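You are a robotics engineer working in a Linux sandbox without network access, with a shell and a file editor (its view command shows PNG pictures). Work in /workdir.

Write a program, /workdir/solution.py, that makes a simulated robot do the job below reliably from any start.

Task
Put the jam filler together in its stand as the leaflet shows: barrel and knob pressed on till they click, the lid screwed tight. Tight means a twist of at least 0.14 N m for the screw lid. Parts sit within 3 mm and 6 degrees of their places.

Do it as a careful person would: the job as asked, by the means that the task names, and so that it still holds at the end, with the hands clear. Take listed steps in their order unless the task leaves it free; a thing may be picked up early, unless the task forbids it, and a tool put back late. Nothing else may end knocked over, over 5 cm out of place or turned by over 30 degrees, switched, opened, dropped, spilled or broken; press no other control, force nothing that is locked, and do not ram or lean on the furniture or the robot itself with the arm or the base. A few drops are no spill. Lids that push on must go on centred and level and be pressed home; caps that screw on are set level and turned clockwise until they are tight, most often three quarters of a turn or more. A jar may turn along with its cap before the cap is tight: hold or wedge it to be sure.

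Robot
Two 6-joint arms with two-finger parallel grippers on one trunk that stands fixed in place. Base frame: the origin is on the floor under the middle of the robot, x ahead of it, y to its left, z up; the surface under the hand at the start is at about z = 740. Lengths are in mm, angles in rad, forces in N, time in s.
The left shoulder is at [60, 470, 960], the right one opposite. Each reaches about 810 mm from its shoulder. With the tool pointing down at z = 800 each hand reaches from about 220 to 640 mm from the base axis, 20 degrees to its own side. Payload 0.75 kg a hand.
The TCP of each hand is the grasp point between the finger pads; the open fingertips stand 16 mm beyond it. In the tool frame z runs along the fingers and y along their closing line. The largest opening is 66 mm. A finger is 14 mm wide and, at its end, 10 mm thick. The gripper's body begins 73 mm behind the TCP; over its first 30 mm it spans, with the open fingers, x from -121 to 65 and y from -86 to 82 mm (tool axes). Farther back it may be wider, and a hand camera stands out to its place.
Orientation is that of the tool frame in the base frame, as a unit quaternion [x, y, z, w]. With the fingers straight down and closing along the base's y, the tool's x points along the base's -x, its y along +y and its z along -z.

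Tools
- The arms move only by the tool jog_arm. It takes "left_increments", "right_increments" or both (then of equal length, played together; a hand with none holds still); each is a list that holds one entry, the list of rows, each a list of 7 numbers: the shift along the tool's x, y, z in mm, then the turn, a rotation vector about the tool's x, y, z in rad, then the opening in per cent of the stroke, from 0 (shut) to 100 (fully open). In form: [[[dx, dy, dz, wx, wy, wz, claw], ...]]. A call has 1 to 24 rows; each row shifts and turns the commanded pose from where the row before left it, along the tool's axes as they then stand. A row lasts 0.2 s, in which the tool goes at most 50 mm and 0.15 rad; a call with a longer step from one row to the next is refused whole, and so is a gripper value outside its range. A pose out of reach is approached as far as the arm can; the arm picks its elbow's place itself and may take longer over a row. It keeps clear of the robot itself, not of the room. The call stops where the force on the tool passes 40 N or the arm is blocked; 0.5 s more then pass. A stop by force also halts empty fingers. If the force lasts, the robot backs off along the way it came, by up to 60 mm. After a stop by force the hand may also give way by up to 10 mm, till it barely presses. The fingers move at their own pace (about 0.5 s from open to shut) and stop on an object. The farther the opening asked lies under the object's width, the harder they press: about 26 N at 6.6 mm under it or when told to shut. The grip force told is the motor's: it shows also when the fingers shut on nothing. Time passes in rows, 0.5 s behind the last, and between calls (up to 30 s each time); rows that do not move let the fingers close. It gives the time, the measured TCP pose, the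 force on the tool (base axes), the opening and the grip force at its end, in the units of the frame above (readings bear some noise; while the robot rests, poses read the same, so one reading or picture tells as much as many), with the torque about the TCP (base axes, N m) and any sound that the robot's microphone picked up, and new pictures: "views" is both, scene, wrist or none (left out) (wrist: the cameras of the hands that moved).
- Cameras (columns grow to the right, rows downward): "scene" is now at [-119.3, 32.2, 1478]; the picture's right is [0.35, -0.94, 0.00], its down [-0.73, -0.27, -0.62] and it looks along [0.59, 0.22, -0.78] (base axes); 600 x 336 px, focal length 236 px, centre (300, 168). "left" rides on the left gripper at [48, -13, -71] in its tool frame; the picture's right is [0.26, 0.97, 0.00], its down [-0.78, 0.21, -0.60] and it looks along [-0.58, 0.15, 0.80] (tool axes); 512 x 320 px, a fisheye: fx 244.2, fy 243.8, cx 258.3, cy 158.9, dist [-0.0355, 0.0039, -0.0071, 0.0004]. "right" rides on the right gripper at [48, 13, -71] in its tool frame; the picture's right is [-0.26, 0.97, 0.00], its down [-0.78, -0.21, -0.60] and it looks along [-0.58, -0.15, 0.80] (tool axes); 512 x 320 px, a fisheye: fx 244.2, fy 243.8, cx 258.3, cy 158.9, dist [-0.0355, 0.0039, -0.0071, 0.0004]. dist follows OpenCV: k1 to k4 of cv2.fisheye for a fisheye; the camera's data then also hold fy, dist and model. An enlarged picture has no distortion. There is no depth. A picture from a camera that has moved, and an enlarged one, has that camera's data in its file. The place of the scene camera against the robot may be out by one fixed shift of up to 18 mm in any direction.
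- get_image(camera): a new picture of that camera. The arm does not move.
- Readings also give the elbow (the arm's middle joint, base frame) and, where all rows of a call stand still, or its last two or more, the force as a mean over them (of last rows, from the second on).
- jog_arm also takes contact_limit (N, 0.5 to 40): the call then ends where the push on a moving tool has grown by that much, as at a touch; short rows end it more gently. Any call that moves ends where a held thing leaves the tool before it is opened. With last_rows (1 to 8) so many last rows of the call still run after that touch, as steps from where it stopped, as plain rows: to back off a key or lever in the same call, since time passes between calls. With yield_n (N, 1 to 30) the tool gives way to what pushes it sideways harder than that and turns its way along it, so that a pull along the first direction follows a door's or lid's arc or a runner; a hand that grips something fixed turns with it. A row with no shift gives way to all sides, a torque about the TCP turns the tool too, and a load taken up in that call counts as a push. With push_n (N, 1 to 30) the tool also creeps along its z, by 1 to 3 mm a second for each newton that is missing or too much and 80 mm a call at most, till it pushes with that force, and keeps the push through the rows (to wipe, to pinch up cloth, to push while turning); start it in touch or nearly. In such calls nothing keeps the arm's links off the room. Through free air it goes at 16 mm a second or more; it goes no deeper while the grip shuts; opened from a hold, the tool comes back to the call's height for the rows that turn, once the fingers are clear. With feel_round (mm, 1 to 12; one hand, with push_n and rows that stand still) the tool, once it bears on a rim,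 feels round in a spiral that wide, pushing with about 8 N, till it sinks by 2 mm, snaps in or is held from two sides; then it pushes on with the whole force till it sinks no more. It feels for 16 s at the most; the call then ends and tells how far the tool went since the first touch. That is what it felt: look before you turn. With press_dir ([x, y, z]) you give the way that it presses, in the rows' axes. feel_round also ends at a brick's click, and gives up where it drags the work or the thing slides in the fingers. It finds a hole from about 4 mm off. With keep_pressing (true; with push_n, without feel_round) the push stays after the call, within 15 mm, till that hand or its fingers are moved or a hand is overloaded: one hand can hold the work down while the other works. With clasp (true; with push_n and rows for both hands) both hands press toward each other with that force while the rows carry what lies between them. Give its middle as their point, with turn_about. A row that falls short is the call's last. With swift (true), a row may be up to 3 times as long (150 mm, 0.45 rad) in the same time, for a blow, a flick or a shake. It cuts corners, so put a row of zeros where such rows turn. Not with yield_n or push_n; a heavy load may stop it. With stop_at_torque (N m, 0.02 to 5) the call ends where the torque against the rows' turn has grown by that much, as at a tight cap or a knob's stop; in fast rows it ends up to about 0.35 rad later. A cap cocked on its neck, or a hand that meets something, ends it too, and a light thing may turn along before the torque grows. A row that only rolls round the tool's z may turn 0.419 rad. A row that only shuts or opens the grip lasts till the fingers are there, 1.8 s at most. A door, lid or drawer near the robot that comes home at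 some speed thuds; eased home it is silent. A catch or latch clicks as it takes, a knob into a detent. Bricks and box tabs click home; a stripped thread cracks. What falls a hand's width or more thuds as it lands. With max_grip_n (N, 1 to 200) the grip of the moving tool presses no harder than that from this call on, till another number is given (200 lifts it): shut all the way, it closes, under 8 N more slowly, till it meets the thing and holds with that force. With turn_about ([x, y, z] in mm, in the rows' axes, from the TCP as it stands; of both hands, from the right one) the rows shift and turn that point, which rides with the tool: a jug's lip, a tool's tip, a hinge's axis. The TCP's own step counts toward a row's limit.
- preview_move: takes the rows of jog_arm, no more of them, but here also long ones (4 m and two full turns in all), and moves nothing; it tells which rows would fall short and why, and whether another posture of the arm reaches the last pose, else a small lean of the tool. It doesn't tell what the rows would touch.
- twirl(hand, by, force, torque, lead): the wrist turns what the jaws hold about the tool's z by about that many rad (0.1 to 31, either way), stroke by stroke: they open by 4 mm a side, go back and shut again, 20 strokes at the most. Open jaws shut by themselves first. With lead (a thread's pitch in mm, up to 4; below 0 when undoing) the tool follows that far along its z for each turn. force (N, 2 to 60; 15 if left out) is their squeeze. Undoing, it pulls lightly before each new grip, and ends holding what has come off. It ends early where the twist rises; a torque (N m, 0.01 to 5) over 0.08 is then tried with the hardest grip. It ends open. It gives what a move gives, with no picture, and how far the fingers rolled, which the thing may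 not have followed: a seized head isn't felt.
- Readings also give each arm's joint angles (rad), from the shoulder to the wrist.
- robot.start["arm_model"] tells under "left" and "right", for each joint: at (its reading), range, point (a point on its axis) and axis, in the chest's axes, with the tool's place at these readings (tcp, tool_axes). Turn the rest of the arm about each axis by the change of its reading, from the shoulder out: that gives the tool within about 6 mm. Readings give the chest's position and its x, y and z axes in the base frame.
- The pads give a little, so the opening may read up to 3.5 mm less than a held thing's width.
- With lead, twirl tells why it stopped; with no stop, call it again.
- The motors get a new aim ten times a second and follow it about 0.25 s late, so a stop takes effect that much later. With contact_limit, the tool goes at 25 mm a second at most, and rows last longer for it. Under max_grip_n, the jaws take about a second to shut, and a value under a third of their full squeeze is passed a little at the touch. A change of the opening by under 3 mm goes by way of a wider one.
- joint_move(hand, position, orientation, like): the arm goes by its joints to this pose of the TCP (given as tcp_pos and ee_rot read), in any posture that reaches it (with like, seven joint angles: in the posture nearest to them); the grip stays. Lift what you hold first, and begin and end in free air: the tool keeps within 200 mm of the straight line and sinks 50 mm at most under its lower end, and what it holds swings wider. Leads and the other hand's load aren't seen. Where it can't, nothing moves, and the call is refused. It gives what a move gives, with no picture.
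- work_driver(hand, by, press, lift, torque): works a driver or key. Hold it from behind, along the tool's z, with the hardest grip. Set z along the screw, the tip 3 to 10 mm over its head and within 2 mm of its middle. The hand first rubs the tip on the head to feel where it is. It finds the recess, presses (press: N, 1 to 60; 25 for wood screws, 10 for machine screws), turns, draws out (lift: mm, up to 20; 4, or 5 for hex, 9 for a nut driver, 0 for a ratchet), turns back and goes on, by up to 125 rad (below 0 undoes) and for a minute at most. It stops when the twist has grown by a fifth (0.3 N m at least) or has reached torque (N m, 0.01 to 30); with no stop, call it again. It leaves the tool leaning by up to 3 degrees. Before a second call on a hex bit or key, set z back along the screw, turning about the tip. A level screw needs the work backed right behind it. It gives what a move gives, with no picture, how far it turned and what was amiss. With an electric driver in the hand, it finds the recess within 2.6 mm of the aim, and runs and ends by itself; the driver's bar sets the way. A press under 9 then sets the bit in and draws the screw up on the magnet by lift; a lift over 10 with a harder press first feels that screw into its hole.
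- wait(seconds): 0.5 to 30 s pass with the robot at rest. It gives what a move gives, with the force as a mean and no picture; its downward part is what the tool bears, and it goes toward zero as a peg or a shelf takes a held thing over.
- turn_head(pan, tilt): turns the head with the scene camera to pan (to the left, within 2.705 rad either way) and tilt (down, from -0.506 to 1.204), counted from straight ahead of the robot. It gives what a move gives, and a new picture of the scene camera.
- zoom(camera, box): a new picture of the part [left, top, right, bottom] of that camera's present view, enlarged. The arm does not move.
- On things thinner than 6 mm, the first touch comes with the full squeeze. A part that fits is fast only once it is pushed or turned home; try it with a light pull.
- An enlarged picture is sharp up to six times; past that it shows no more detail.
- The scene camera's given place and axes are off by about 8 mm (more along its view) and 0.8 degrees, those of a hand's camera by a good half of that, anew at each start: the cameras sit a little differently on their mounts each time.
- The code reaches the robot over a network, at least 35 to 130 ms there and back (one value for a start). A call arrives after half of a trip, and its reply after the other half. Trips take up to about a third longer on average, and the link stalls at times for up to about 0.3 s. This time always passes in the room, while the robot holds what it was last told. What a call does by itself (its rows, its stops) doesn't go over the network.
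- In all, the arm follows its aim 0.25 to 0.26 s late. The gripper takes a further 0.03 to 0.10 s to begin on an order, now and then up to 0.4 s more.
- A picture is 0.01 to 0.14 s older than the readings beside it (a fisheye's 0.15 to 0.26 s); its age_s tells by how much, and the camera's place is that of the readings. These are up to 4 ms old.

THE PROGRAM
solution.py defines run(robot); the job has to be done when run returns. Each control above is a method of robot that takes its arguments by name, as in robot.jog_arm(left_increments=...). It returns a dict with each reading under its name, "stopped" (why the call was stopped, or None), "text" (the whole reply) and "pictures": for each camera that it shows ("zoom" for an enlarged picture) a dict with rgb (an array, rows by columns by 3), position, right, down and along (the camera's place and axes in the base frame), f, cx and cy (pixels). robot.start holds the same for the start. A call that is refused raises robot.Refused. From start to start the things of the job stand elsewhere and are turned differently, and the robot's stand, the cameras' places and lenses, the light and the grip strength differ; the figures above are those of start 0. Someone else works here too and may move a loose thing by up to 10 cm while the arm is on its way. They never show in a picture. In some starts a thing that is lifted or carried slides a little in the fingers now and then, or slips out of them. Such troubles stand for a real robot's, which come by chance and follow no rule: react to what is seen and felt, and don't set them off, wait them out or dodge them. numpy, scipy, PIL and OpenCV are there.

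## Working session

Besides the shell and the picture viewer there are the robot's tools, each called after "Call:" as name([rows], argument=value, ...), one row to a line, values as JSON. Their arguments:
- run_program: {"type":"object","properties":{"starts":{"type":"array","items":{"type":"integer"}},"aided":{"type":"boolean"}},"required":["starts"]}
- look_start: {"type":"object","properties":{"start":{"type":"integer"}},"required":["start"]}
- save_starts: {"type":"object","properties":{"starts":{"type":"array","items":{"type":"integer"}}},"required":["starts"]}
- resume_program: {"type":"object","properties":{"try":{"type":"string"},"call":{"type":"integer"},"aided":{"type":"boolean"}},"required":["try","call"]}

Start 0 reads:
time: 0.0
left_tcp_pos: [330.4, 126.9, 984.9]
left_ee_rot: [0.001, 1.0, 0.005, -0.003]
left_contact_force: [0.2, 0.3, -0.8]
left_wrist_torque: [0.02, -0.01, 0.01]
left_opening: 65.8
left_gripper_force: 0.1
left_joint angles: [0.904, 0.29, 0.0, 1.433, 0.0, 1.431, 0.901]
left_elbow: [145.1, 357.2, 1229.5]
right_tcp_pos: [323.0, -145.2, 1048.1]
right_ee_rot: [-0.001, 1.0, -0.004, -0.003]
right_contact_force: [-0.2, 0.1, -0.1]
right_wrist_torque: [-0.01, 0.0, 0.03]
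right_opening: 66.0
right_gripper_force: 0.0
right_joint angles: [0.89, 0.208, 0.0, 1.34, 0.0, 1.604, 0.888]
right_elbow: [137.7, -374.6, 1238.3]
chest position: [0.0, -0.0, 959.9]
chest axes: [[1.0, 0.0, 0.0], [0.0, 1.0, 0.0], [0.0, 0.0, 1.0]]
head pan, tilt: [0.353, 0.897]
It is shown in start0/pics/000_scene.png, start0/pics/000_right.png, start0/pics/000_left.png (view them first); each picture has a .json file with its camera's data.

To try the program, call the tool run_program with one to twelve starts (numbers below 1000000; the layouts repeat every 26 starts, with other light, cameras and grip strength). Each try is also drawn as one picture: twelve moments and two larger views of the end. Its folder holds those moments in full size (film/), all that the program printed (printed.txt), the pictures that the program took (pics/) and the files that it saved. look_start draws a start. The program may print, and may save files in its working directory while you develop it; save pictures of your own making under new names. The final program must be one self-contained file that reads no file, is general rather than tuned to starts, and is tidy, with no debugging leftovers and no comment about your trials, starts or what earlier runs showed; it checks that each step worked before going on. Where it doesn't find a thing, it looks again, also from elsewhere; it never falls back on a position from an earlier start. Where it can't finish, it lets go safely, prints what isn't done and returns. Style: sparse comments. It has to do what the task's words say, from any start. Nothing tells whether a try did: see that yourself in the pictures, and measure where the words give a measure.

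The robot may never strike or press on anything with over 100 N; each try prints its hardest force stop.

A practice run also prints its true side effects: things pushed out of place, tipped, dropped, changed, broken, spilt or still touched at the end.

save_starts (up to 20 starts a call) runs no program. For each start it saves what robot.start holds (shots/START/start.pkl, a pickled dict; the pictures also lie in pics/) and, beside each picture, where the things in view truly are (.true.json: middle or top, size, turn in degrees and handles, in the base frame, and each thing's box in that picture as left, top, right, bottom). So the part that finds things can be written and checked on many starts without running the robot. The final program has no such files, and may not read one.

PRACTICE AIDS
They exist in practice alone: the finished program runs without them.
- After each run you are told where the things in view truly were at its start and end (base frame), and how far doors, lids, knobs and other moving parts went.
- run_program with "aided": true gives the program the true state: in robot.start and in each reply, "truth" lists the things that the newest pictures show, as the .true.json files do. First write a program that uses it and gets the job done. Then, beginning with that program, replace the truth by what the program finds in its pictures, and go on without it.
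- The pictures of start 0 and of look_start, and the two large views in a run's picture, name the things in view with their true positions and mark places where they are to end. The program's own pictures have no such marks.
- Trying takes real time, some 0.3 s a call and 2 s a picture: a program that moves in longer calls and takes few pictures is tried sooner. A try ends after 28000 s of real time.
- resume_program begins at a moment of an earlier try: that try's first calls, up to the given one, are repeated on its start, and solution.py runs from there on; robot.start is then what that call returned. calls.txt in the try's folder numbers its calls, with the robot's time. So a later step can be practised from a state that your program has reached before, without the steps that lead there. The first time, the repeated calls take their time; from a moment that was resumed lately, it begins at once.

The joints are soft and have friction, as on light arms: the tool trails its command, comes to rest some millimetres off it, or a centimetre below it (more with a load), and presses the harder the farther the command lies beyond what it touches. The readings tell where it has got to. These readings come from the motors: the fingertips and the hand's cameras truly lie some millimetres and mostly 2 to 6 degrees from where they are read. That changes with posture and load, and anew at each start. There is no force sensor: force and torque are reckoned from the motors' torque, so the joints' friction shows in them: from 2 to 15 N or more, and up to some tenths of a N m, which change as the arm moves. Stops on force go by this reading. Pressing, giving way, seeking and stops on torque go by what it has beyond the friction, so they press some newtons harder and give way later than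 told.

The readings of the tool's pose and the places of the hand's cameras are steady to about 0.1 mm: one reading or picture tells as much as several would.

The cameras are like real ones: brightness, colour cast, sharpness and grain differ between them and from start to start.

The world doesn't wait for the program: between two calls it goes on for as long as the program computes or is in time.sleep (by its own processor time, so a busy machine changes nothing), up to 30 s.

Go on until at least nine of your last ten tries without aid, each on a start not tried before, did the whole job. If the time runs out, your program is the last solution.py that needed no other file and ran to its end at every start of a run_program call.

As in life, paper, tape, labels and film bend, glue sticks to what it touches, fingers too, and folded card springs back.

```bash
cd /workdir; ls -laR . | head -50; cat start0/pics/*.json; nproc; free -g; python3 -c "import cv2, scipy, numpy; print(cv2.__version__, scipy.__version__, numpy.__version__)"
```

```text
.:
total 16
drwxr-xr-x  4 agent agent 4096 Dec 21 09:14 .
drwxr-xr-x 22 root  root  4096 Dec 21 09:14 ..
drwxr-xr-x  2 agent agent 4096 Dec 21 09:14 pics
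drwxr-xr-x  3 agent agent 4096 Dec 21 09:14 start0

./pics:
total 8
drwxr-xr-x 2 agent agent 4096 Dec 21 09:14 .
drwxr-xr-x 4 agent agent 4096 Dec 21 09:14 ..

./start0:
total 12
drwxr-xr-x 3 agent agent 4096 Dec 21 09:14 .
drwxr-xr-x 4 agent agent 4096 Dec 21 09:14 ..
drwxr-xr-x 2 agent agent 4096 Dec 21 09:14 pics

./start0/pics:
total 712
drwxr-xr-x 2 agent agent   4096 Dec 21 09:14 .
drwxr-xr-x 3 agent agent   4096 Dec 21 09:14 ..
-rw-r--r-- 1 agent agent    271 Jan  1  1970 000_left.json
-rw-r--r-- 1 agent agent 214654 Jan  1  1970 000_left.png
-rw-r--r-- 1 agent agent    275 Jan  1  1970 000_right.json
-rw-r--r-- 1 agent agent 215097 Jan  1  1970 000_right.png
-rw-r--r-- 1 agent agent    196 Jan  1  1970 000_scene.json
-rw-r--r-- 1 agent agent 271795 Jan  1  1970 000_scene.png
{"position": [283.4, 113.3, 1056.8], "right": [-0.2542, 0.967, 0.0129], "down": [0.781, 0.1973, 0.5926], "along": [0.5705, 0.1607, -0.8055], "f": 244.2, "cx": 258.3, "cy": 158.9, "fy": 243.8, "dist": [-0.0355, 0.0039, -0.0071, 0.0004], "model": "fisheye", "age_s": 0.185}{"position": [275.5, -132.2, 1119.3], "right": [0.2547, 0.967, -0.0094], "down": [0.7805, -0.1997, 0.5924], "along": [0.5709, -0.1582, -0.8056], "f": 244.2, "cx": 258.3, "cy": 158.9, "fy": 243.8, "dist": [-0.0355, 0.0039, -0.0071, 0.0004], "model": "fisheye", "age_s": 0.205}{"position": [-119.3, 32.2, 1478.0], "right": [0.3451, -0.9386, 0.0], "down": [-0.7333, -0.2696, -0.6241], "along": [0.5858, 0.2154, -0.7813], "f": 236.1, "cx": 300.0, "cy": 168.0, "age_s": 0.095}2
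               total        used        free      shared  buff/cache   available
Mem:               3           0           3           0           0           3
Swap:              0           0           0
4.12.0 1.16.1 2.3.5
```

View /workdir/start0/pics/000_scene.png

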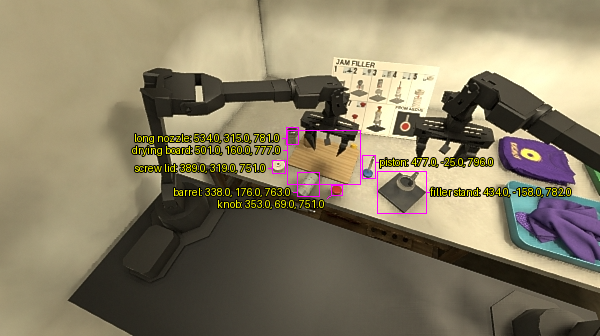

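View /workdir/start0/pics/000_right.png

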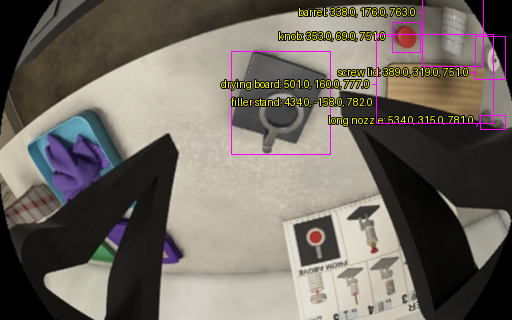

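View /workdir/start0/pics/000_left.png

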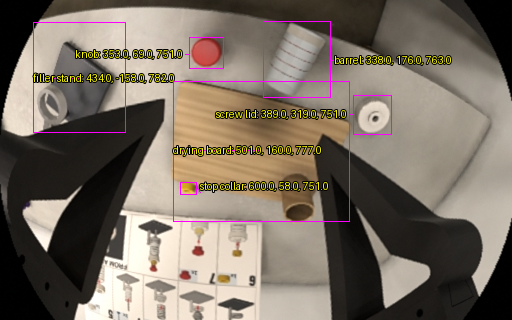

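Call:
save_starts(starts=[0,1,2,3,4,5,6,7,8,9,10,11,12,13,14,15,16,17,18,19])

```text
shots/0: start.pkl, pics/000_scene.true.json, pics/000_right.true.json, pics/000_left.true.json
shots/1: start.pkl, pics/000_scene.true.json, pics/000_right.true.json, pics/000_left.true.json
shots/2: start.pkl, pics/000_scene.true.json, pics/000_right.true.json, pics/000_left.true.json
shots/3: start.pkl, pics/000_scene.true.json, pics/000_right.true.json, pics/000_left.true.json
shots/4: start.pkl, pics/000_scene.true.json, pics/000_right.true.json, pics/000_left.true.json
shots/5: start.pkl, pics/000_scene.true.json, pics/000_right.true.json, pics/000_left.true.json
shots/6: start.pkl, pics/000_scene.true.json, pics/000_right.true.json, pics/000_left.true.json
shots/7: start.pkl, pics/000_scene.true.json, pics/000_right.true.json, pics/000_left.true.json
shots/8: start.pkl, pics/000_scene.true.json, pics/000_right.true.json, pics/000_left.true.json
shots/9: start.pkl, pics/000_scene.true.json, pics/000_right.true.json, pics/000_left.true.json
shots/10: start.pkl, pics/000_scene.true.json, pics/000_right.true.json, pics/000_left.true.json
shots/11: start.pkl, pics/000_scene.true.json, pics/000_right.true.json, pics/000_left.true.json
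shots/12: start.pkl, pics/000_scene.true.json, pics/000_right.true.json, pics/000_left.true.json
shots/13: start.pkl, pics/000_scene.true.json, pics/000_right.true.json, pics/000_left.true.json
shots/14: start.pkl, pics/000_scene.true.json, pics/000_right.true.json, pics/000_left.true.json
shots/15: start.pkl, pics/000_scene.true.json, pics/000_right.true.json, pics/000_left.true.json
shots/16: start.pkl, pics/000_scene.true.json, pics/000_right.true.json, pics/000_left.true.json
shots/17: start.pkl, pics/000_scene.true.json, pics/000_right.true.json, pics/000_left.true.json
shots/18: start.pkl, pics/000_scene.true.json, pics/000_right.true.json, pics/000_left.true.json
shots/19: start.pkl, pics/000_scene.true.json, pics/000_right.true.json, pics/000_left.true.json
```

Call:
look_start(start=1)

```text
time: 0.0
left_tcp_pos: [334.0, 252.7, 1057.6]
left_ee_rot: [0.001, 1.0, 0.004, -0.004]
left_contact_force: [-0.1, -0.8, 0.0]
left_wrist_torque: [-0.04, 0.02, -0.01]
left_opening: 66.3
left_gripper_force: 0.0
left_joint angles: [0.672, -0.024, 0.0, 1.609, -0.002, 1.569, 0.67]
left_elbow: [102.8, 436.7, 1261.5]
right_tcp_pos: [346.9, -72.9, 1035.1]
right_ee_rot: [-0.001, 1.0, -0.005, -0.003]
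right_contact_force: [0.8, -0.3, -1.4]
right_wrist_torque: [0.01, -0.02, 0.02]
right_opening: 66.1
right_gripper_force: 0.1
right_joint angles: [0.946, 0.496, 0.0, 0.944, 0.0, 1.716, 0.944]
right_elbow: [174.2, -312.9, 1193.9]
chest position: [0.1, 0.0, 959.9]
chest axes: [[1.0, 0.0, 0.0], [0.0, 1.0, 0.0], [0.0, 0.0, 1.0]]
head pan, tilt: [0.271, 0.963]
pictures: runs/002_start1/pics/000_scene.png, runs/002_start1/pics/000_right.png, runs/002_start1/pics/000_left.png
```

```bash
cd /workdir; cat shots/0/pics/000_scene.true.json; echo; cat shots/0/pics/000_left.true.json; echo; python3 -c "
import pickle
d=pickle.load(open('shots/0/start.pkl','rb'))
for k,v in d.items():
    if k=='pictures':
        for c,p in v.items(): print(c,{a:(b if a!='rgb' else b.shape) for a,b in p.items()})
    else: print(k,':',v)
"; ls shots/0/pics
```

```text
{"time_s": 0.0, "things": [{"name": "filler stand", "centre": [434.0, -158.0, 782.0], "size": [120.0, 135.0, 85.0], "yaw": -121.0, "tilt": 0, "foot_top_z": [740.0, 825.0], "box": [377, 171, 426, 213]}, {"name": "long nozzle", "centre": [534.0, 315.0, 781.0], "size": [52.0, 52.0, 82.0], "yaw": 104.0, "tilt": 0, "foot_top_z": [740.0, 822.0], "box": [286, 127, 298, 144]}, {"name": "piston", "centre": [477.0, -25.0, 796.0], "size": [39.0, 39.0, 113.0], "yaw": 44.0, "tilt": 0, "foot_top_z": [740.0, 853.0], "box": [362, 155, 375, 178]}, {"name": "stop collar", "centre": [600.0, 58.0, 751.0], "size": [28.0, 28.0, 12.0], "yaw": -106.0, "tilt": 26, "foot_top_z": [738.0, 764.0]}, {"name": "barrel", "centre": [338.0, 176.0, 763.0], "size": [46.0, 46.0, 80.0], "yaw": 79.0, "tilt": 90, "foot_top_z": [736.0, 790.0], "box": [297, 172, 319, 196]}, {"name": "screw lid", "centre": [389.0, 319.0, 751.0], "size": [54.0, 54.0, 22.0], "yaw": 1.0, "tilt": 0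, "foot_top_z": [740.0, 762.0], "box": [272, 160, 285, 173]}, {"name": "knob", "centre": [353.0, 69.0, 751.0], "size": [38.0, 38.0, 23.0], "yaw": 69.0, "tilt": 0, "foot_top_z": [740.0, 763.0], "box": [331, 185, 342, 195]}, {"name": "drying board", "centre": [501.0, 160.0, 777.0], "size": [260.0, 190.0, 75.0], "yaw": -93.0, "tilt": 0, "foot_top_z": [740.0, 815.0], "box": [287, 130, 360, 184]}]}
{"time_s": 0.0, "things": [{"name": "filler stand", "centre": [434.0, -158.0, 782.0], "size": [120.0, 135.0, 85.0], "yaw": -121.0, "tilt": 0, "foot_top_z": [740.0, 825.0], "box": [33, 22, 125, 132]}, {"name": "long nozzle", "centre": [534.0, 315.0, 781.0], "size": [52.0, 52.0, 82.0], "yaw": 104.0, "tilt": 0, "foot_top_z": [740.0, 822.0]}, {"name": "piston", "centre": [477.0, -25.0, 796.0], "size": [39.0, 39.0, 113.0], "yaw": 44.0, "tilt": 0, "foot_top_z": [740.0, 853.0]}, {"name": "stop collar", "centre": [600.0, 58.0, 751.0], "size": [28.0, 28.0, 12.0], "yaw": -106.0, "tilt": 26, "foot_top_z": [738.0, 764.0], "box": [180, 182, 196, 194]}, {"name": "barrel", "centre": [338.0, 176.0, 763.0], "size": [46.0, 46.0, 80.0], "yaw": 79.0, "tilt": 90, "foot_top_z": [736.0, 790.0], "box": [263, 21, 330, 97]}, {"name": "screw lid", "centre": [389.0, 319.0, 751.0], "size": [54.0, 54.0, 22.0], "yaw": 1.0, "tilt": 0, "foot_top_z": [740.0, 762.0], "box": [353, 95, 391, 134]}, {"name": "knob", "centre": [353.0, 69.0, 751.0], "size": [38.0, 38.0, 23.0], "yaw": 69.0, "tilt": 0, "foot_top_z": [740.0, 763.0], "box": [189, 37, 223, 68]}, {"name": "drying board", "centre": [501.0, 160.0, 777.0], "size": [260.0, 190.0, 75.0], "yaw": -93.0, "tilt": 0, "foot_top_z": [740.0, 815.0], "box": [173, 81, 349, 221]}]}
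stopped : None
text : time: 0.0
left_tcp_pos: [330.4, 126.9, 984.9]
left_ee_rot: [0.001, 1.0, 0.005, -0.003]
left_contact_force: [0.2, 0.3, -0.8]
left_wrist_torque: [0.02, -0.01, 0.01]
left_opening: 65.8
left_gripper_force: 0.1
left_joint angles: [0.904, 0.29, 0.0, 1.433, 0.0, 1.431, 0.901]
left_elbow: [145.1, 357.2, 1229.5]
right_tcp_pos: [323.0, -145.2, 1048.1]
right_ee_rot: [-0.001, 1.0, -0.004, -0.003]
right_contact_force: [-0.2, 0.1, -0.1]
right_wrist_torque: [-0.01, 0.0, 0.03]
right_opening: 66.0
right_gripper_force: 0.0
right_joint angles: [0.89, 0.208, 0.0, 1.34, 0.0, 1.604, 0.888]
right_elbow: [137.7, -374.6, 1238.3]
chest position: [0.0, -0.0, 959.9]
chest axes: [[1.0, 0.0, 0.0], [0.0, 1.0, 0.0], [0.0, 0.0, 1.0]]
head pan, tilt: [0.353, 0.897]
time : 0.0
left_tcp_pos : [330.4, 126.9, 984.9]
left_ee_rot : [0.001, 1.0, 0.005, -0.003]
left_contact_force : [0.2, 0.3, -0.8]
left_wrist_torque : [0.02, -0.01, 0.01]
left_opening : 65.8
left_gripper_force : 0.1
left_joint angles : [0.904, 0.29, 0.0, 1.433, 0.0, 1.431, 0.901]
left_elbow : [145.1, 357.2, 1229.5]
right_tcp_pos : [323.0, -145.2, 1048.1]
right_ee_rot : [-0.001, 1.0, -0.004, -0.003]
right_contact_force : [-0.2, 0.1, -0.1]
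right_wrist_torque : [-0.01, 0.0, 0.03]
right_opening : 66.0
right_gripper_force : 0.0
right_joint angles : [0.89, 0.208, 0.0, 1.34, 0.0, 1.604, 0.888]
right_elbow : [137.7, -374.6, 1238.3]
chest position : [0.0, -0.0, 959.9]
chest axes : [[1.0, 0.0, 0.0], [0.0, 1.0, 0.0], [0.0, 0.0, 1.0]]
head pan, tilt : [0.353, 0.897]
scene {'position': array([-119.3,   32.2, 1478. ]), 'right': array([ 0.3451, -0.9386,  0.    ]), 'down': array([-0.7333, -0.2696, -0.6241]), 'along': array([ 0.5858,  0.2154, -0.7813]), 'f': 236.1, 'cx': 300.0, 'cy': 168.0, 'age_s': 0.095, 'rgb': (336, 600, 3)}
right {'position': array([ 275.5, -132.2, 1119.3]), 'right': array([ 0.2547,  0.967 , -0.0094]), 'down': array([ 0.7805, -0.1997,  0.5924]), 'along': array([ 0.5709, -0.1582, -0.8056]), 'f': 244.2, 'cx': 258.3, 'cy': 158.9, 'fy': 243.8, 'dist': array([-0.0355,  0.0039, -0.0071,  0.0004]), 'model': 'fisheye', 'age_s': 0.205, 'rgb': (320, 512, 3)}
left {'position': array([ 283.4,  113.3, 1056.8]), 'right': array([-0.2542,  0.967 ,  0.0129]), 'down': array([0.781 , 0.1973, 0.5926]), 'along': array([ 0.5705,  0.1607, -0.8055]), 'f': 244.2, 'cx': 258.3, 'cy': 158.9, 'fy': 243.8, 'dist': array([-0.0355,  0.0039, -0.0071,  0.0004]), 'model': 'fisheye', 'age_s': 0.185, 'rgb': (320, 512, 3)}
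arm_model : {'left': {'at': [0.90356, 0.29042, 0.0, 1.43344, 0.0, 1.43082, 0.90076], 'range': [[-3.05433, 3.05433], [-1.81514, 1.22173], [0.0, 0.0], [0.03491, 3.10669], [-3.05433, 3.05433], [-1.8326, 2.19911], [-3.05433, 3.05433]], 'point': [[60.0, 470.0, -48.0], [60.0, 470.0, 0.0], [60.0, 470.0, 0.0], [148.5, 357.7, 270.4], [270.8, 202.4, 239.9], [332.0, 124.8, 224.6], [331.1, 125.9, 119.9]], 'axis': [[0.0, 0.0, -1.0], [0.7855, 0.6188, 0.0], [0.0, 0.0, 0.0], [0.7855, 0.6188, 0.0], [-0.6116, 0.7763, 0.1525], [0.7855, 0.6188, 0.0], [0.0081, -0.0103, 0.9999]], 'slides': [False, False, False, False, False, False, False], 'tcp': [330.4, 126.8, 24.9], 'tool_axes': [[-1.0, 0.0019, 0.0074], [0.002, 0.9999, 0.0103], [-0.0073, 0.0103, -0.9999]]}, 'right': {'at': [0.89012, 0.20839, 0.0, 1.34059, 0.00052, 1.60413, 0.8882], 'range': [[-3.05433, 3.05433], [-1.81514, 1.22173], [0.0, 0.0], [0.03491, 3.10669], [-3.05433, 3.05433], [-1.8326, 2.19911], [-3.05433, 3.05433]], 'point': [[60.0, -470.0, -48.1], [60.0, -470.0, 0.0], [60.0, -470.0, 0.0], [135.7, -376.5, 281.2], [261.6, -221.1, 285.6], [324.5, -143.4, 287.8], [323.7, -144.3, 183.0]], 'axis': [[0.0, 0.0, 1.0], [-0.7771, 0.6294, 0.0], [0.0, 0.0, 0.0], [-0.7771, 0.6294, 0.0], [0.6292, 0.7769, 0.0219], [-0.7771, 0.6294, 0.0005], [-0.0076, -0.0086, -0.9999]], 'slides': [False, False, False, False, False, False, False], 'tcp': [323.0, -145.1, 88.0], 'tool_axes': [[-1.0, -0.0011, 0.0068], [-0.0012, 1.0, -0.0086], [-0.0068, -0.0086, -0.9999]]}}
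000_left.json
000_left.png
000_left.true.json
000_right.json
000_right.png
000_right.true.json
000_scene.json
000_scene.png
000_scene.true.json
```

Call:
save_starts(starts=[20,21,22,23,24,25])

```text
shots/20: start.pkl, pics/000_scene.true.json, pics/000_right.true.json, pics/000_left.true.json
shots/21: start.pkl, pics/000_scene.true.json, pics/000_right.true.json, pics/000_left.true.json
shots/22: start.pkl, pics/000_scene.true.json, pics/000_right.true.json, pics/000_left.true.json
shots/23: start.pkl, pics/000_scene.true.json, pics/000_right.true.json, pics/000_left.true.json
shots/24: start.pkl, pics/000_scene.true.json, pics/000_right.true.json, pics/000_left.true.json
shots/25: start.pkl, pics/000_scene.true.json, pics/000_right.true.json, pics/000_left.true.json
```

```bash
cd /workdir; cat > /tmp/sum.py <<'E'
import json,glob
for s in range(26):
    th={}
    for c in ['scene','left','right']:
        for t in json.load(open(f'shots/{s}/pics/000_{c}.true.json'))['things']:
            th[t['name']]=t
    print('---',s)
    for n in sorted(th):
        t=th[n]; print('  %-16s'%n,t['centre'],t['size'],'yaw',t['yaw'],'tilt',t['tilt'],t['foot_top_z'],{k:v for k,v in t.items() if k not in('name','centre','size','yaw','tilt','foot_top_z','box')})
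E
python3 /tmp/sum.py
python3 -c "
from PIL import Image
W=Image.new('RGB',(1800,336*5))
for k in range(2):
  W=Image.new('RGB',(1800,336*5))
  for i in range(15):
    s=k*15+i
    if s<26: W.paste(Image.open(f'shots/{s}/pics/000_scene.png'),(600*(i%3),336*(i//3)))
  W.save(f'/tmp/sheet{k}.png')
"
```

```text
--- 0
  barrel           [338.0, 176.0, 763.0] [46.0, 46.0, 80.0] yaw 79.0 tilt 90 [736.0, 790.0] {}
  drying board     [501.0, 160.0, 777.0] [260.0, 190.0, 75.0] yaw -93.0 tilt 0 [740.0, 815.0] {}
  filler stand     [434.0, -158.0, 782.0] [120.0, 135.0, 85.0] yaw -121.0 tilt 0 [740.0, 825.0] {}
  knob             [353.0, 69.0, 751.0] [38.0, 38.0, 23.0] yaw 69.0 tilt 0 [740.0, 763.0] {}
  long nozzle      [534.0, 315.0, 781.0] [52.0, 52.0, 82.0] yaw 104.0 tilt 0 [740.0, 822.0] {}
  piston           [477.0, -25.0, 796.0] [39.0, 39.0, 113.0] yaw 44.0 tilt 0 [740.0, 853.0] {}
  screw lid        [389.0, 319.0, 751.0] [54.0, 54.0, 22.0] yaw 1.0 tilt 0 [740.0, 762.0] {}
  stop collar      [600.0, 58.0, 751.0] [28.0, 28.0, 12.0] yaw -106.0 tilt 26 [738.0, 764.0] {}
--- 1
  barrel           [418.0, 155.0, 789.0] [46.0, 46.0, 80.0] yaw 10.0 tilt 0 [749.0, 829.0] {}
  drying board     [440.0, 250.0, 777.0] [260.0, 190.0, 75.0] yaw -90.0 tilt 0 [740.0, 815.0] {}
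  filler stand     [498.0, -99.0, 782.0] [120.0, 135.0, 85.0] yaw -91.0 tilt 0 [740.0, 825.0] {}
  knob             [554.0, 76.0, 751.0] [38.0, 38.0, 23.0] yaw -31.0 tilt 0 [740.0, 763.0] {}
  long nozzle      [531.0, 422.0, 781.0] [52.0, 52.0, 82.0] yaw 64.0 tilt 0 [740.0, 822.0] {}
  piston           [409.0, 314.0, 805.0] [39.0, 39.0, 113.0] yaw -121.0 tilt 0 [749.0, 862.0] {}
  screw lid        [309.0, 190.0, 751.0] [54.0, 54.0, 22.0] yaw 38.0 tilt 0 [740.0, 762.0] {}
  stop collar      [374.0, 451.0, 746.0] [28.0, 28.0, 12.0] yaw 4.0 tilt 0 [740.0, 752.0] {}
--- 2
  barrel           [558.0, 28.0, 780.0] [46.0, 46.0, 80.0] yaw 56.0 tilt 0 [740.0, 820.0] {}
  drying board     [440.0, 250.0, 777.0] [260.0, 190.0, 75.0] yaw -90.0 tilt 0 [740.0, 815.0] {}
  filler leaflet   [722.0, 106.0, 873.0] [420.0, 193.0, 265.0] yaw -91.0 tilt 0 [740.0, 1005.0] {}
  filler stand     [344.0, 18.0, 782.0] [120.0, 135.0, 85.0] yaw -162.0 tilt 0 [740.0, 825.0] {}
  knob             [526.0, 195.0, 760.0] [38.0, 38.0, 23.0] yaw 173.0 tilt 0 [749.0, 772.0] {}
  long nozzle      [561.0, 303.0, 781.0] [52.0, 52.0, 82.0] yaw 37.0 tilt 0 [740.0, 822.0] {}
  piston           [317.0, 232.0, 796.0] [39.0, 39.0, 113.0] yaw -161.0 tilt 0 [740.0, 853.0] {}
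  screw lid        [306.0, 156.0, 751.0] [54.0, 54.0, 22.0] yaw -63.0 tilt 0 [740.0, 762.0] {}
  stop collar      [556.0, -51.0, 746.0] [28.0, 28.0, 12.0] yaw -162.0 tilt 0 [740.0, 752.0] {}
--- 3
  barrel           [505.0, 20.0, 780.0] [46.0, 46.0, 80.0] yaw 25.0 tilt 0 [740.0, 820.0] {}
  drying board     [440.0, 300.0, 777.0] [260.0, 190.0, 75.0] yaw -90.0 tilt 0 [740.0, 815.0] {}
  filler stand     [369.0, -191.0, 782.0] [120.0, 135.0, 85.0] yaw 169.0 tilt 0 [740.0, 825.0] {}
  knob             [520.0, 108.0, 751.0] [38.0, 38.0, 23.0] yaw -161.0 tilt 0 [740.0, 763.0] {}
  long nozzle      [314.0, 339.0, 781.0] [52.0, 52.0, 82.0] yaw 113.0 tilt 0 [740.0, 822.0] {}
  piston           [395.0, 273.0, 805.0] [39.0, 39.0, 113.0] yaw 102.0 tilt 0 [749.0, 862.0] {}
  screw lid        [350.0, 118.0, 751.0] [54.0, 54.0, 22.0] yaw -93.0 tilt 0 [740.0, 762.0] {}
  stop collar      [453.0, 434.0, 754.0] [28.0, 28.0, 12.0] yaw -29.0 tilt 40 [736.0, 771.0] {}
--- 4
  barrel           [408.0, 130.0, 780.0] [46.0, 46.0, 80.0] yaw -111.0 tilt 0 [740.0, 820.0] {}
  drying board     [540.0, 200.0, 777.0] [260.0, 190.0, 75.0] yaw -90.0 tilt 0 [740.0, 815.0] {}
  filler stand     [491.0, -142.0, 782.0] [120.0, 135.0, 85.0] yaw -17.0 tilt 0 [740.0, 825.0] {}
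  knob             [436.0, 45.0, 751.0] [38.0, 38.0, 23.0] yaw 90.0 tilt 0 [740.0, 763.0] {}
  long nozzle      [658.0, 75.0, 781.0] [52.0, 52.0, 82.0] yaw -42.0 tilt 0 [740.0, 822.0] {}
  piston           [346.0, 312.0, 744.0] [39.0, 39.0, 113.0] yaw 118.0 tilt 109 [700.0, 788.0] {}
  screw lid        [524.0, 47.0, 756.0] [54.0, 54.0, 22.0] yaw -93.0 tilt 11 [740.0, 772.0] {}
  stop collar      [557.0, 357.0, 746.0] [28.0, 28.0, 12.0] yaw 151.0 tilt 0 [740.0, 752.0] {}
--- 5
  barrel           [436.0, 385.0, 780.0] [46.0, 46.0, 80.0] yaw -16.0 tilt 0 [740.0, 820.0] {}
  drying board     [440.0, 200.0, 777.0] [260.0, 190.0, 75.0] yaw -90.0 tilt 0 [740.0, 815.0] {}
  filler stand     [522.0, -222.0, 782.0] [120.0, 135.0, 85.0] yaw -113.0 tilt 0 [740.0, 825.0] {}
  knob             [375.0, 129.0, 760.0] [38.0, 38.0, 23.0] yaw 140.0 tilt 0 [749.0, 772.0] {}
  long nozzle      [496.0, 152.0, 790.0] [52.0, 52.0, 82.0] yaw 34.0 tilt 0 [749.0, 831.0] {}
  piston           [593.0, 177.0, 796.0] [39.0, 39.0, 113.0] yaw 144.0 tilt 0 [740.0, 853.0] {}
  screw lid        [312.0, 216.0, 751.0] [54.0, 54.0, 22.0] yaw 32.0 tilt 0 [740.0, 762.0] {}
  stop collar      [538.0, 2.0, 746.0] [28.0, 28.0, 12.0] yaw -146.0 tilt 0 [740.0, 752.0] {}
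--- 6
  barrel           [471.0, 239.0, 789.0] [46.0, 46.0, 80.0] yaw -142.0 tilt 0 [749.0, 829.0] {}
  drying board     [440.0, 200.0, 777.0] [260.0, 190.0, 75.0] yaw -90.0 tilt 0 [740.0, 815.0] {}
  filler stand     [418.0, -115.0, 782.0] [120.0, 135.0, 85.0] yaw -152.0 tilt 0 [740.0, 825.0] {}
  knob             [335.0, 42.0, 751.0] [38.0, 38.0, 23.0] yaw -37.0 tilt 0 [740.0, 763.0] {}
  long nozzle      [310.0, 131.0, 781.0] [52.0, 52.0, 82.0] yaw 8.0 tilt 0 [740.0, 822.0] {}
  piston           [519.0, 110.0, 805.0] [39.0, 39.0, 113.0] yaw -105.0 tilt 0 [749.0, 862.0] {}
  screw lid        [449.0, 343.0, 757.0] [54.0, 54.0, 22.0] yaw 68.0 tilt 14 [738.0, 776.0] {}
  stop collar      [445.0, 150.0, 755.0] [28.0, 28.0, 12.0] yaw 65.0 tilt 0 [749.0, 761.0] {}
--- 7
  barrel           [603.0, 155.0, 763.0] [46.0, 46.0, 80.0] yaw -87.0 tilt 90 [734.0, 792.0] {}
  drying board     [440.0, 200.0, 777.0] [260.0, 190.0, 75.0] yaw -90.0 tilt 0 [740.0, 815.0] {}
  filler stand     [382.0, -123.0, 782.0] [120.0, 135.0, 85.0] yaw -71.0 tilt 0 [740.0, 825.0] {}
  knob             [525.0, 78.0, 760.0] [38.0, 38.0, 23.0] yaw -97.0 tilt 0 [749.0, 772.0] {}
  long nozzle      [490.0, 231.0, 790.0] [52.0, 52.0, 82.0] yaw 30.0 tilt 0 [749.0, 831.0] {}
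  piston           [342.0, 41.0, 796.0] [39.0, 39.0, 113.0] yaw -85.0 tilt 0 [740.0, 853.0] {}
  screw lid        [299.0, 156.0, 751.0] [54.0, 54.0, 22.0] yaw 92.0 tilt 0 [740.0, 762.0] {}
  stop collar      [466.0, 399.0, 746.0] [28.0, 28.0, 12.0] yaw -19.0 tilt 0 [740.0, 752.0] {}
--- 8
  barrel           [302.0, 210.0, 780.0] [46.0, 46.0, 80.0] yaw 16.0 tilt 0 [740.0, 820.0] {}
  drying board     [440.0, 150.0, 777.0] [260.0, 190.0, 75.0] yaw -90.0 tilt 0 [740.0, 815.0] {}
  filler leaflet   [751.0, -22.0, 873.0] [420.0, 193.0, 265.0] yaw -86.0 tilt 0 [740.0, 1005.0] {}
  filler stand     [514.0, -247.0, 782.0] [120.0, 135.0, 85.0] yaw 127.0 tilt 0 [740.0, 825.0] {}
  knob             [349.0, -121.0, 751.0] [38.0, 38.0, 23.0] yaw 106.0 tilt 0 [740.0, 763.0] {}
  long nozzle      [502.0, 180.0, 790.0] [52.0, 52.0, 82.0] yaw 32.0 tilt 0 [749.0, 831.0] {}
  piston           [610.0, 27.0, 766.0] [39.0, 39.0, 113.0] yaw -62.0 tilt 83 [736.0, 796.0] {}
  screw lid        [420.0, 322.0, 751.0] [54.0, 54.0, 22.0] yaw -24.0 tilt 0 [740.0, 762.0] {}
  stop collar      [339.0, 79.0, 753.0] [28.0, 28.0, 12.0] yaw -119.0 tilt 33 [737.0, 768.0] {}
--- 9
  barrel           [308.0, 235.0, 780.0] [46.0, 46.0, 80.0] yaw -115.0 tilt 0 [740.0, 820.0] {}
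  drying board     [440.0, 200.0, 777.0] [260.0, 190.0, 75.0] yaw -90.0 tilt 0 [740.0, 815.0] {}
  filler leaflet   [737.0, 69.0, 873.0] [420.0, 193.0, 265.0] yaw -86.0 tilt 0 [740.0, 1005.0] {}
  filler stand     [487.0, -129.0, 782.0] [120.0, 135.0, 85.0] yaw -100.0 tilt 0 [740.0, 825.0] {}
  knob             [383.0, 25.0, 751.0] [38.0, 38.0, 23.0] yaw 19.0 tilt 0 [740.0, 763.0] {}
  long nozzle      [565.0, 253.0, 781.0] [52.0, 52.0, 82.0] yaw 149.0 tilt 0 [740.0, 822.0] {}
  piston           [583.0, 140.0, 796.0] [39.0, 39.0, 113.0] yaw -153.0 tilt 0 [740.0, 853.0] {}
  screw lid        [300.0, 122.0, 751.0] [54.0, 54.0, 22.0] yaw 78.0 tilt 0 [740.0, 762.0] {}
  stop collar      [408.0, 82.0, 755.0] [28.0, 28.0, 12.0] yaw 165.0 tilt 0 [749.0, 761.0] {}
--- 10
  barrel           [310.0, 90.0, 780.0] [46.0, 46.0, 80.0] yaw 156.0 tilt 0 [740.0, 820.0] {}
  drying board     [440.0, 150.0, 777.0] [260.0, 190.0, 75.0] yaw -90.0 tilt 0 [740.0, 815.0] {}
  filler leaflet   [741.0, 31.0, 873.0] [420.0, 193.0, 265.0] yaw -84.0 tilt 0 [740.0, 1005.0] {}
  filler stand     [495.0, -201.0, 782.0] [120.0, 135.0, 85.0] yaw 97.0 tilt 0 [740.0, 825.0] {}
  knob             [569.0, 187.0, 751.0] [38.0, 38.0, 23.0] yaw 129.0 tilt 0 [740.0, 763.0] {}
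  long nozzle      [312.0, 196.0, 781.0] [52.0, 52.0, 82.0] yaw -64.0 tilt 0 [740.0, 822.0] {}
  piston           [496.0, -22.0, 796.0] [39.0, 39.0, 113.0] yaw 100.0 tilt 0 [740.0, 853.0] {}
  screw lid        [473.0, 182.0, 760.0] [54.0, 54.0, 22.0] yaw -107.0 tilt 0 [749.0, 771.0] {}
  stop collar      [474.0, 347.0, 746.0] [28.0, 28.0, 12.0] yaw -50.0 tilt 0 [740.0, 752.0] {}
--- 11
  barrel           [584.0, 71.0, 780.0] [46.0, 46.0, 80.0] yaw 84.0 tilt 0 [740.0, 820.0] {}
  drying board     [440.0, 150.0, 777.0] [260.0, 190.0, 75.0] yaw -90.0 tilt 0 [740.0, 815.0] {}
  filler stand     [396.0, -151.0, 782.0] [120.0, 135.0, 85.0] yaw -18.0 tilt 0 [740.0, 825.0] {}
  knob             [509.0, -21.0, 751.0] [38.0, 38.0, 23.0] yaw -57.0 tilt 0 [740.0, 763.0] {}
  long nozzle      [562.0, 194.0, 781.0] [52.0, 52.0, 82.0] yaw 28.0 tilt 0 [740.0, 822.0] {}
  piston           [297.0, 81.0, 796.0] [39.0, 39.0, 113.0] yaw -98.0 tilt 0 [740.0, 853.0] {}
  screw lid        [295.0, 161.0, 751.0] [54.0, 54.0, 22.0] yaw -55.0 tilt 0 [740.0, 762.0] {}
  stop collar      [513.0, -232.0, 746.0] [28.0, 28.0, 12.0] yaw -62.0 tilt 0 [740.0, 752.0] {}
--- 12
  barrel           [607.0, 83.0, 763.0] [46.0, 46.0, 80.0] yaw -96.0 tilt 90 [736.0, 790.0] {}
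  drying board     [448.0, 138.0, 777.0] [260.0, 190.0, 75.0] yaw -91.0 tilt 0 [740.0, 815.0] {}
  filler leaflet   [766.0, -22.0, 873.0] [420.0, 193.0, 265.0] yaw -91.0 tilt 0 [740.0, 1005.0] {}
  filler stand     [510.0, -247.0, 782.0] [120.0, 135.0, 85.0] yaw -15.0 tilt 0 [740.0, 825.0] {}
  knob             [367.0, 209.0, 760.0] [38.0, 38.0, 23.0] yaw -16.0 tilt 0 [749.0, 772.0] {}
  long nozzle      [513.0, 299.0, 781.0] [52.0, 52.0, 82.0] yaw -117.0 tilt 0 [740.0, 822.0] {}
  piston           [406.0, 60.0, 805.0] [39.0, 39.0, 113.0] yaw 62.0 tilt 0 [749.0, 862.0] {}
  screw lid        [425.0, 327.0, 751.0] [54.0, 54.0, 22.0] yaw -94.0 tilt 0 [740.0, 762.0] {}
  stop collar      [479.0, -34.0, 746.0] [28.0, 28.0, 12.0] yaw 40.0 tilt 0 [740.0, 752.0] {}
--- 13
  barrel           [470.0, 78.0, 780.0] [46.0, 46.0, 80.0] yaw 30.0 tilt 0 [740.0, 820.0] {}
  drying board     [440.0, 250.0, 777.0] [260.0, 190.0, 75.0] yaw -90.0 tilt 0 [740.0, 815.0] {}
  filler leaflet   [742.0, 75.0, 873.0] [420.0, 193.0, 265.0] yaw -92.0 tilt 0 [740.0, 1005.0] {}
  filler stand     [373.0, -199.0, 782.0] [120.0, 135.0, 85.0] yaw -17.0 tilt 0 [740.0, 825.0] {}
  knob             [558.0, 52.0, 751.0] [38.0, 38.0, 23.0] yaw 173.0 tilt 0 [740.0, 763.0] {}
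  long nozzle      [562.0, 334.0, 781.0] [52.0, 52.0, 82.0] yaw 116.0 tilt 0 [740.0, 822.0] {}
  piston           [338.0, -3.0, 796.0] [39.0, 39.0, 113.0] yaw -66.0 tilt 0 [740.0, 853.0] {}
  screw lid        [306.0, 141.0, 751.0] [54.0, 54.0, 22.0] yaw -52.0 tilt 0 [740.0, 762.0] {}
  stop collar      [567.0, 157.0, 746.0] [28.0, 28.0, 12.0] yaw -56.0 tilt 0 [740.0, 752.0] {}
--- 14
  barrel           [428.0, 208.0, 789.0] [46.0, 46.0, 80.0] yaw 80.0 tilt 0 [749.0, 829.0] {}
  drying board     [490.0, 150.0, 777.0] [260.0, 190.0, 75.0] yaw -90.0 tilt 0 [740.0, 815.0] {}
  filler stand     [530.0, -211.0, 782.0] [120.0, 135.0, 85.0] yaw -3.0 tilt 0 [740.0, 825.0] {}
  knob             [497.0, 35.0, 760.0] [38.0, 38.0, 23.0] yaw 84.0 tilt 0 [749.0, 772.0] {}
  long nozzle      [424.0, 126.0, 790.0] [52.0, 52.0, 82.0] yaw 143.0 tilt 0 [749.0, 831.0] {}
  piston           [352.0, 222.0, 796.0] [39.0, 39.0, 113.0] yaw 82.0 tilt 0 [740.0, 853.0] {}
  screw lid        [466.0, 330.0, 751.0] [54.0, 54.0, 22.0] yaw -131.0 tilt 0 [740.0, 762.0] {}
  stop collar      [564.0, 79.0, 755.0] [28.0, 28.0, 12.0] yaw -121.0 tilt 0 [749.0, 761.0] {}
--- 15
  barrel           [461.0, 222.0, 789.0] [46.0, 46.0, 80.0] yaw 131.0 tilt 0 [749.0, 829.0] {}
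  drying board     [440.0, 250.0, 777.0] [260.0, 190.0, 75.0] yaw -90.0 tilt 0 [740.0, 815.0] {}
  filler stand     [382.0, 7.0, 782.0] [120.0, 135.0, 85.0] yaw 179.0 tilt 0 [740.0, 825.0] {}
  knob             [374.0, 376.0, 760.0] [38.0, 38.0, 23.0] yaw 27.0 tilt 0 [749.0, 772.0] {}
  long nozzle      [354.0, 206.0, 790.0] [52.0, 52.0, 82.0] yaw -72.0 tilt 0 [749.0, 831.0] {}
  piston           [545.0, -75.0, 796.0] [39.0, 39.0, 113.0] yaw 46.0 tilt 0 [740.0, 853.0] {}
  screw lid        [306.0, 296.0, 751.0] [54.0, 54.0, 22.0] yaw -64.0 tilt 0 [740.0, 762.0] {}
  stop collar      [582.0, 339.0, 746.0] [28.0, 28.0, 12.0] yaw 101.0 tilt 0 [740.0, 752.0] {}
--- 16
  barrel           [580.0, 198.0, 789.0] [46.0, 46.0, 80.0] yaw 48.0 tilt 0 [749.0, 829.0] {}
  drying board     [490.0, 200.0, 777.0] [260.0, 190.0, 75.0] yaw -90.0 tilt 0 [740.0, 815.0] {}
  filler stand     [513.0, -146.0, 782.0] [120.0, 135.0, 85.0] yaw 47.0 tilt 0 [740.0, 825.0] {}
  knob             [527.0, 21.0, 751.0] [38.0, 38.0, 23.0] yaw -178.0 tilt 0 [740.0, 763.0] {}
  long nozzle      [502.0, 215.0, 790.0] [52.0, 52.0, 82.0] yaw -74.0 tilt 0 [749.0, 831.0] {}
  piston           [353.0, 273.0, 796.0] [39.0, 39.0, 113.0] yaw 29.0 tilt 0 [740.0, 853.0] {}
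  screw lid        [357.0, 166.0, 751.0] [54.0, 54.0, 22.0] yaw 169.0 tilt 0 [740.0, 762.0] {}
  stop collar      [419.0, 87.0, 755.0] [28.0, 28.0, 12.0] yaw -22.0 tilt 0 [749.0, 761.0] {}
--- 17
  barrel           [631.0, 250.0, 780.0] [46.0, 46.0, 80.0] yaw 22.0 tilt 0 [740.0, 820.0] {}
  drying board     [490.0, 200.0, 777.0] [260.0, 190.0, 75.0] yaw -90.0 tilt 0 [740.0, 815.0] {}
  filler stand     [490.0, -160.0, 782.0] [120.0, 135.0, 85.0] yaw 143.0 tilt 0 [740.0, 825.0] {}
  knob             [423.0, 319.0, 760.0] [38.0, 38.0, 23.0] yaw 1.0 tilt 0 [749.0, 772.0] {}
  long nozzle      [352.0, 302.0, 781.0] [52.0, 52.0, 82.0] yaw -70.0 tilt 0 [740.0, 822.0] {}
  piston           [358.0, 167.0, 796.0] [39.0, 39.0, 113.0] yaw -178.0 tilt 0 [740.0, 853.0] {}
  screw lid        [503.0, 328.0, 760.0] [54.0, 54.0, 22.0] yaw -3.0 tilt 0 [749.0, 771.0] {}
  stop collar      [459.0, 155.0, 755.0] [28.0, 28.0, 12.0] yaw 39.0 tilt 0 [749.0, 761.0] {}
--- 18
  barrel           [369.0, 387.0, 780.0] [46.0, 46.0, 80.0] yaw -176.0 tilt 0 [740.0, 820.0] {}
  drying board     [440.0, 200.0, 777.0] [260.0, 190.0, 75.0] yaw -90.0 tilt 0 [740.0, 815.0] {}
  filler leaflet   [751.0, 63.0, 873.0] [420.0, 193.0, 265.0] yaw -96.0 tilt 0 [740.0, 1005.0] {}
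  filler stand     [494.0, -193.0, 782.0] [120.0, 135.0, 85.0] yaw 78.0 tilt 0 [740.0, 825.0] {}
  knob             [320.0, 140.0, 755.0] [38.0, 38.0, 23.0] yaw -101.0 tilt 61 [728.0, 783.0] {}
  long nozzle      [566.0, 238.0, 781.0] [52.0, 52.0, 82.0] yaw -62.0 tilt 0 [740.0, 822.0] {}
  piston           [530.0, 146.0, 805.0] [39.0, 39.0, 113.0] yaw -64.0 tilt 0 [749.0, 862.0] {}
  screw lid        [615.0, 341.0, 751.0] [54.0, 54.0, 22.0] yaw -108.0 tilt 0 [740.0, 762.0] {}
  stop collar      [428.0, 54.0, 746.0] [28.0, 28.0, 12.0] yaw -88.0 tilt 0 [740.0, 752.0] {}
--- 19
  barrel           [307.0, 1.0, 780.0] [46.0, 46.0, 80.0] yaw -25.0 tilt 0 [740.0, 820.0] {}
  drying board     [457.0, 180.0, 777.0] [260.0, 190.0, 75.0] yaw -89.0 tilt 0 [740.0, 815.0] {}
  filler stand     [412.0, -145.0, 782.0] [120.0, 135.0, 85.0] yaw 26.0 tilt 0 [740.0, 825.0] {}
  knob             [549.0, -16.0, 751.0] [38.0, 38.0, 23.0] yaw 4.0 tilt 0 [740.0, 763.0] {}
  long nozzle      [568.0, 229.0, 781.0] [52.0, 52.0, 82.0] yaw -77.0 tilt 0 [740.0, 822.0] {}
  piston           [423.0, 387.0, 796.0] [39.0, 39.0, 113.0] yaw 94.0 tilt 0 [740.0, 853.0] {}
  screw lid        [344.0, 376.0, 751.0] [54.0, 54.0, 22.0] yaw -77.0 tilt 0 [740.0, 762.0] {}
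  stop collar      [489.0, 121.0, 755.0] [28.0, 28.0, 12.0] yaw 162.0 tilt 0 [749.0, 761.0] {}
--- 20
  barrel           [301.0, 309.0, 780.0] [46.0, 46.0, 80.0] yaw 102.0 tilt 0 [740.0, 820.0] {}
  drying board     [451.0, 136.0, 777.0] [260.0, 190.0, 75.0] yaw -88.0 tilt 0 [740.0, 815.0] {}
  filler stand     [407.0, -249.0, 782.0] [120.0, 135.0, 85.0] yaw -5.0 tilt 0 [740.0, 825.0] {}
  knob             [477.0, -55.0, 751.0] [38.0, 38.0, 23.0] yaw 76.0 tilt 0 [740.0, 763.0] {}
  long nozzle      [529.0, 151.0, 790.0] [52.0, 52.0, 82.0] yaw -14.0 tilt 0 [749.0, 831.0] {}
  piston           [449.0, 196.0, 805.0] [39.0, 39.0, 113.0] yaw 130.0 tilt 0 [749.0, 862.0] {}
  screw lid        [316.0, 141.0, 751.0] [54.0, 54.0, 22.0] yaw -157.0 tilt 0 [740.0, 762.0] {}
  stop collar      [532.0, 267.0, 755.0] [28.0, 28.0, 12.0] yaw -13.0 tilt 0 [749.0, 761.0] {}
--- 21
  barrel           [537.0, 384.0, 780.0] [46.0, 46.0, 80.0] yaw -173.0 tilt 0 [740.0, 820.0] {}
  drying board     [440.0, 150.0, 777.0] [260.0, 190.0, 75.0] yaw -90.0 tilt 0 [740.0, 815.0] {}
  filler stand     [508.0, -204.0, 782.0] [120.0, 135.0, 85.0] yaw 120.0 tilt 0 [740.0, 825.0] {}
  knob             [601.0, 225.0, 751.0] [38.0, 38.0, 23.0] yaw -48.0 tilt 0 [740.0, 763.0] {}
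  long nozzle      [539.0, 76.0, 781.0] [52.0, 52.0, 82.0] yaw -100.0 tilt 0 [740.0, 822.0] {}
  piston           [555.0, -51.0, 796.0] [39.0, 39.0, 113.0] yaw -15.0 tilt 0 [740.0, 853.0] {}
  screw lid        [397.0, 40.0, 760.0] [54.0, 54.0, 22.0] yaw 47.0 tilt 0 [749.0, 771.0] {}
  stop collar      [299.0, 113.0, 746.0] [28.0, 28.0, 12.0] yaw -44.0 tilt 0 [740.0, 752.0] {}
--- 22
  barrel           [629.0, 373.0, 763.0] [46.0, 46.0, 80.0] yaw 133.0 tilt 90 [731.0, 794.0] {}
  drying board     [490.0, 200.0, 777.0] [260.0, 190.0, 75.0] yaw -90.0 tilt 0 [740.0, 815.0] {}
  filler leaflet   [770.0, 22.0, 873.0] [420.0, 193.0, 265.0] yaw -88.0 tilt 0 [740.0, 1005.0] {}
  filler stand     [551.0, -173.0, 782.0] [120.0, 135.0, 85.0] yaw 12.0 tilt 0 [740.0, 825.0] {}
  knob             [499.0, 17.0, 751.0] [38.0, 38.0, 23.0] yaw -20.0 tilt 0 [740.0, 763.0] {}
  long nozzle      [379.0, 118.0, 781.0] [52.0, 52.0, 82.0] yaw -55.0 tilt 0 [740.0, 822.0] {}
  piston           [462.0, 433.0, 752.0] [39.0, 39.0, 113.0] yaw 4.0 tilt 99 [720.0, 784.0] {}
  screw lid        [352.0, 312.0, 751.0] [54.0, 54.0, 22.0] yaw -90.0 tilt 0 [740.0, 762.0] {}
  stop collar      [563.0, 114.0, 755.0] [28.0, 28.0, 12.0] yaw -135.0 tilt 0 [749.0, 761.0] {}
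--- 23
  barrel           [465.0, 119.0, 789.0] [46.0, 46.0, 80.0] yaw -155.0 tilt 0 [749.0, 829.0] {}
  drying board     [440.0, 200.0, 777.0] [260.0, 190.0, 75.0] yaw -90.0 tilt 0 [740.0, 815.0] {}
  filler leaflet   [768.0, 87.0, 873.0] [420.0, 193.0, 265.0] yaw -91.0 tilt 0 [740.0, 1005.0] {}
  filler stand     [375.0, -180.0, 782.0] [120.0, 135.0, 85.0] yaw -81.0 tilt 0 [740.0, 825.0] {}
  knob             [476.0, 197.0, 760.0] [38.0, 38.0, 23.0] yaw -3.0 tilt 0 [749.0, 772.0] {}
  long nozzle      [554.0, -24.0, 781.0] [52.0, 52.0, 82.0] yaw 4.0 tilt 0 [740.0, 822.0] {}
  piston           [597.0, 175.0, 796.0] [39.0, 39.0, 113.0] yaw -141.0 tilt 0 [740.0, 853.0] {}
  screw lid        [389.0, 312.0, 760.0] [54.0, 54.0, 22.0] yaw 126.0 tilt 0 [749.0, 771.0] {}
  stop collar      [293.0, 330.0, 746.0] [28.0, 28.0, 12.0] yaw -174.0 tilt 0 [740.0, 752.0] {}
--- 24
  barrel           [434.0, 205.0, 789.0] [46.0, 46.0, 80.0] yaw -152.0 tilt 0 [749.0, 829.0] {}
  drying board     [440.0, 200.0, 777.0] [260.0, 190.0, 75.0] yaw -90.0 tilt 0 [740.0, 815.0] {}
  filler stand     [431.0, -155.0, 782.0] [120.0, 135.0, 85.0] yaw 130.0 tilt 0 [740.0, 825.0] {}
  knob             [494.0, -2.0, 751.0] [38.0, 38.0, 23.0] yaw -25.0 tilt 0 [740.0, 763.0] {}
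  long nozzle      [390.0, 315.0, 790.0] [52.0, 52.0, 82.0] yaw 44.0 tilt 0 [749.0, 831.0] {}
  piston           [312.0, 93.0, 796.0] [39.0, 39.0, 113.0] yaw -112.0 tilt 0 [740.0, 853.0] {}
  screw lid        [389.0, 107.0, 760.0] [54.0, 54.0, 22.0] yaw -132.0 tilt 0 [749.0, 771.0] {}
  stop collar      [488.0, 362.0, 746.0] [28.0, 28.0, 12.0] yaw -156.0 tilt 0 [740.0, 752.0] {}
--- 25
  barrel           [530.0, 334.0, 780.0] [46.0, 46.0, 80.0] yaw -63.0 tilt 0 [740.0, 820.0] {}
  drying board     [490.0, 150.0, 777.0] [260.0, 190.0, 75.0] yaw -90.0 tilt 0 [740.0, 815.0] {}
  filler stand     [527.0, -148.0, 782.0] [120.0, 135.0, 85.0] yaw 103.0 tilt 0 [740.0, 825.0] {}
  knob             [488.0, 52.0, 760.0] [38.0, 38.0, 23.0] yaw 110.0 tilt 0 [749.0, 772.0] {}
  long nozzle      [564.0, 134.0, 790.0] [52.0, 52.0, 82.0] yaw 108.0 tilt 0 [749.0, 831.0] {}
  piston           [356.0, 315.0, 796.0] [39.0, 39.0, 113.0] yaw 123.0 tilt 0 [740.0, 853.0] {}
  screw lid        [377.0, 169.0, 756.0] [54.0, 54.0, 22.0] yaw -79.0 tilt 12 [739.0, 774.0] {}
  stop collar      [464.0, 254.0, 755.0] [28.0, 28.0, 12.0] yaw -107.0 tilt 0 [749.0, 761.0] {}
```

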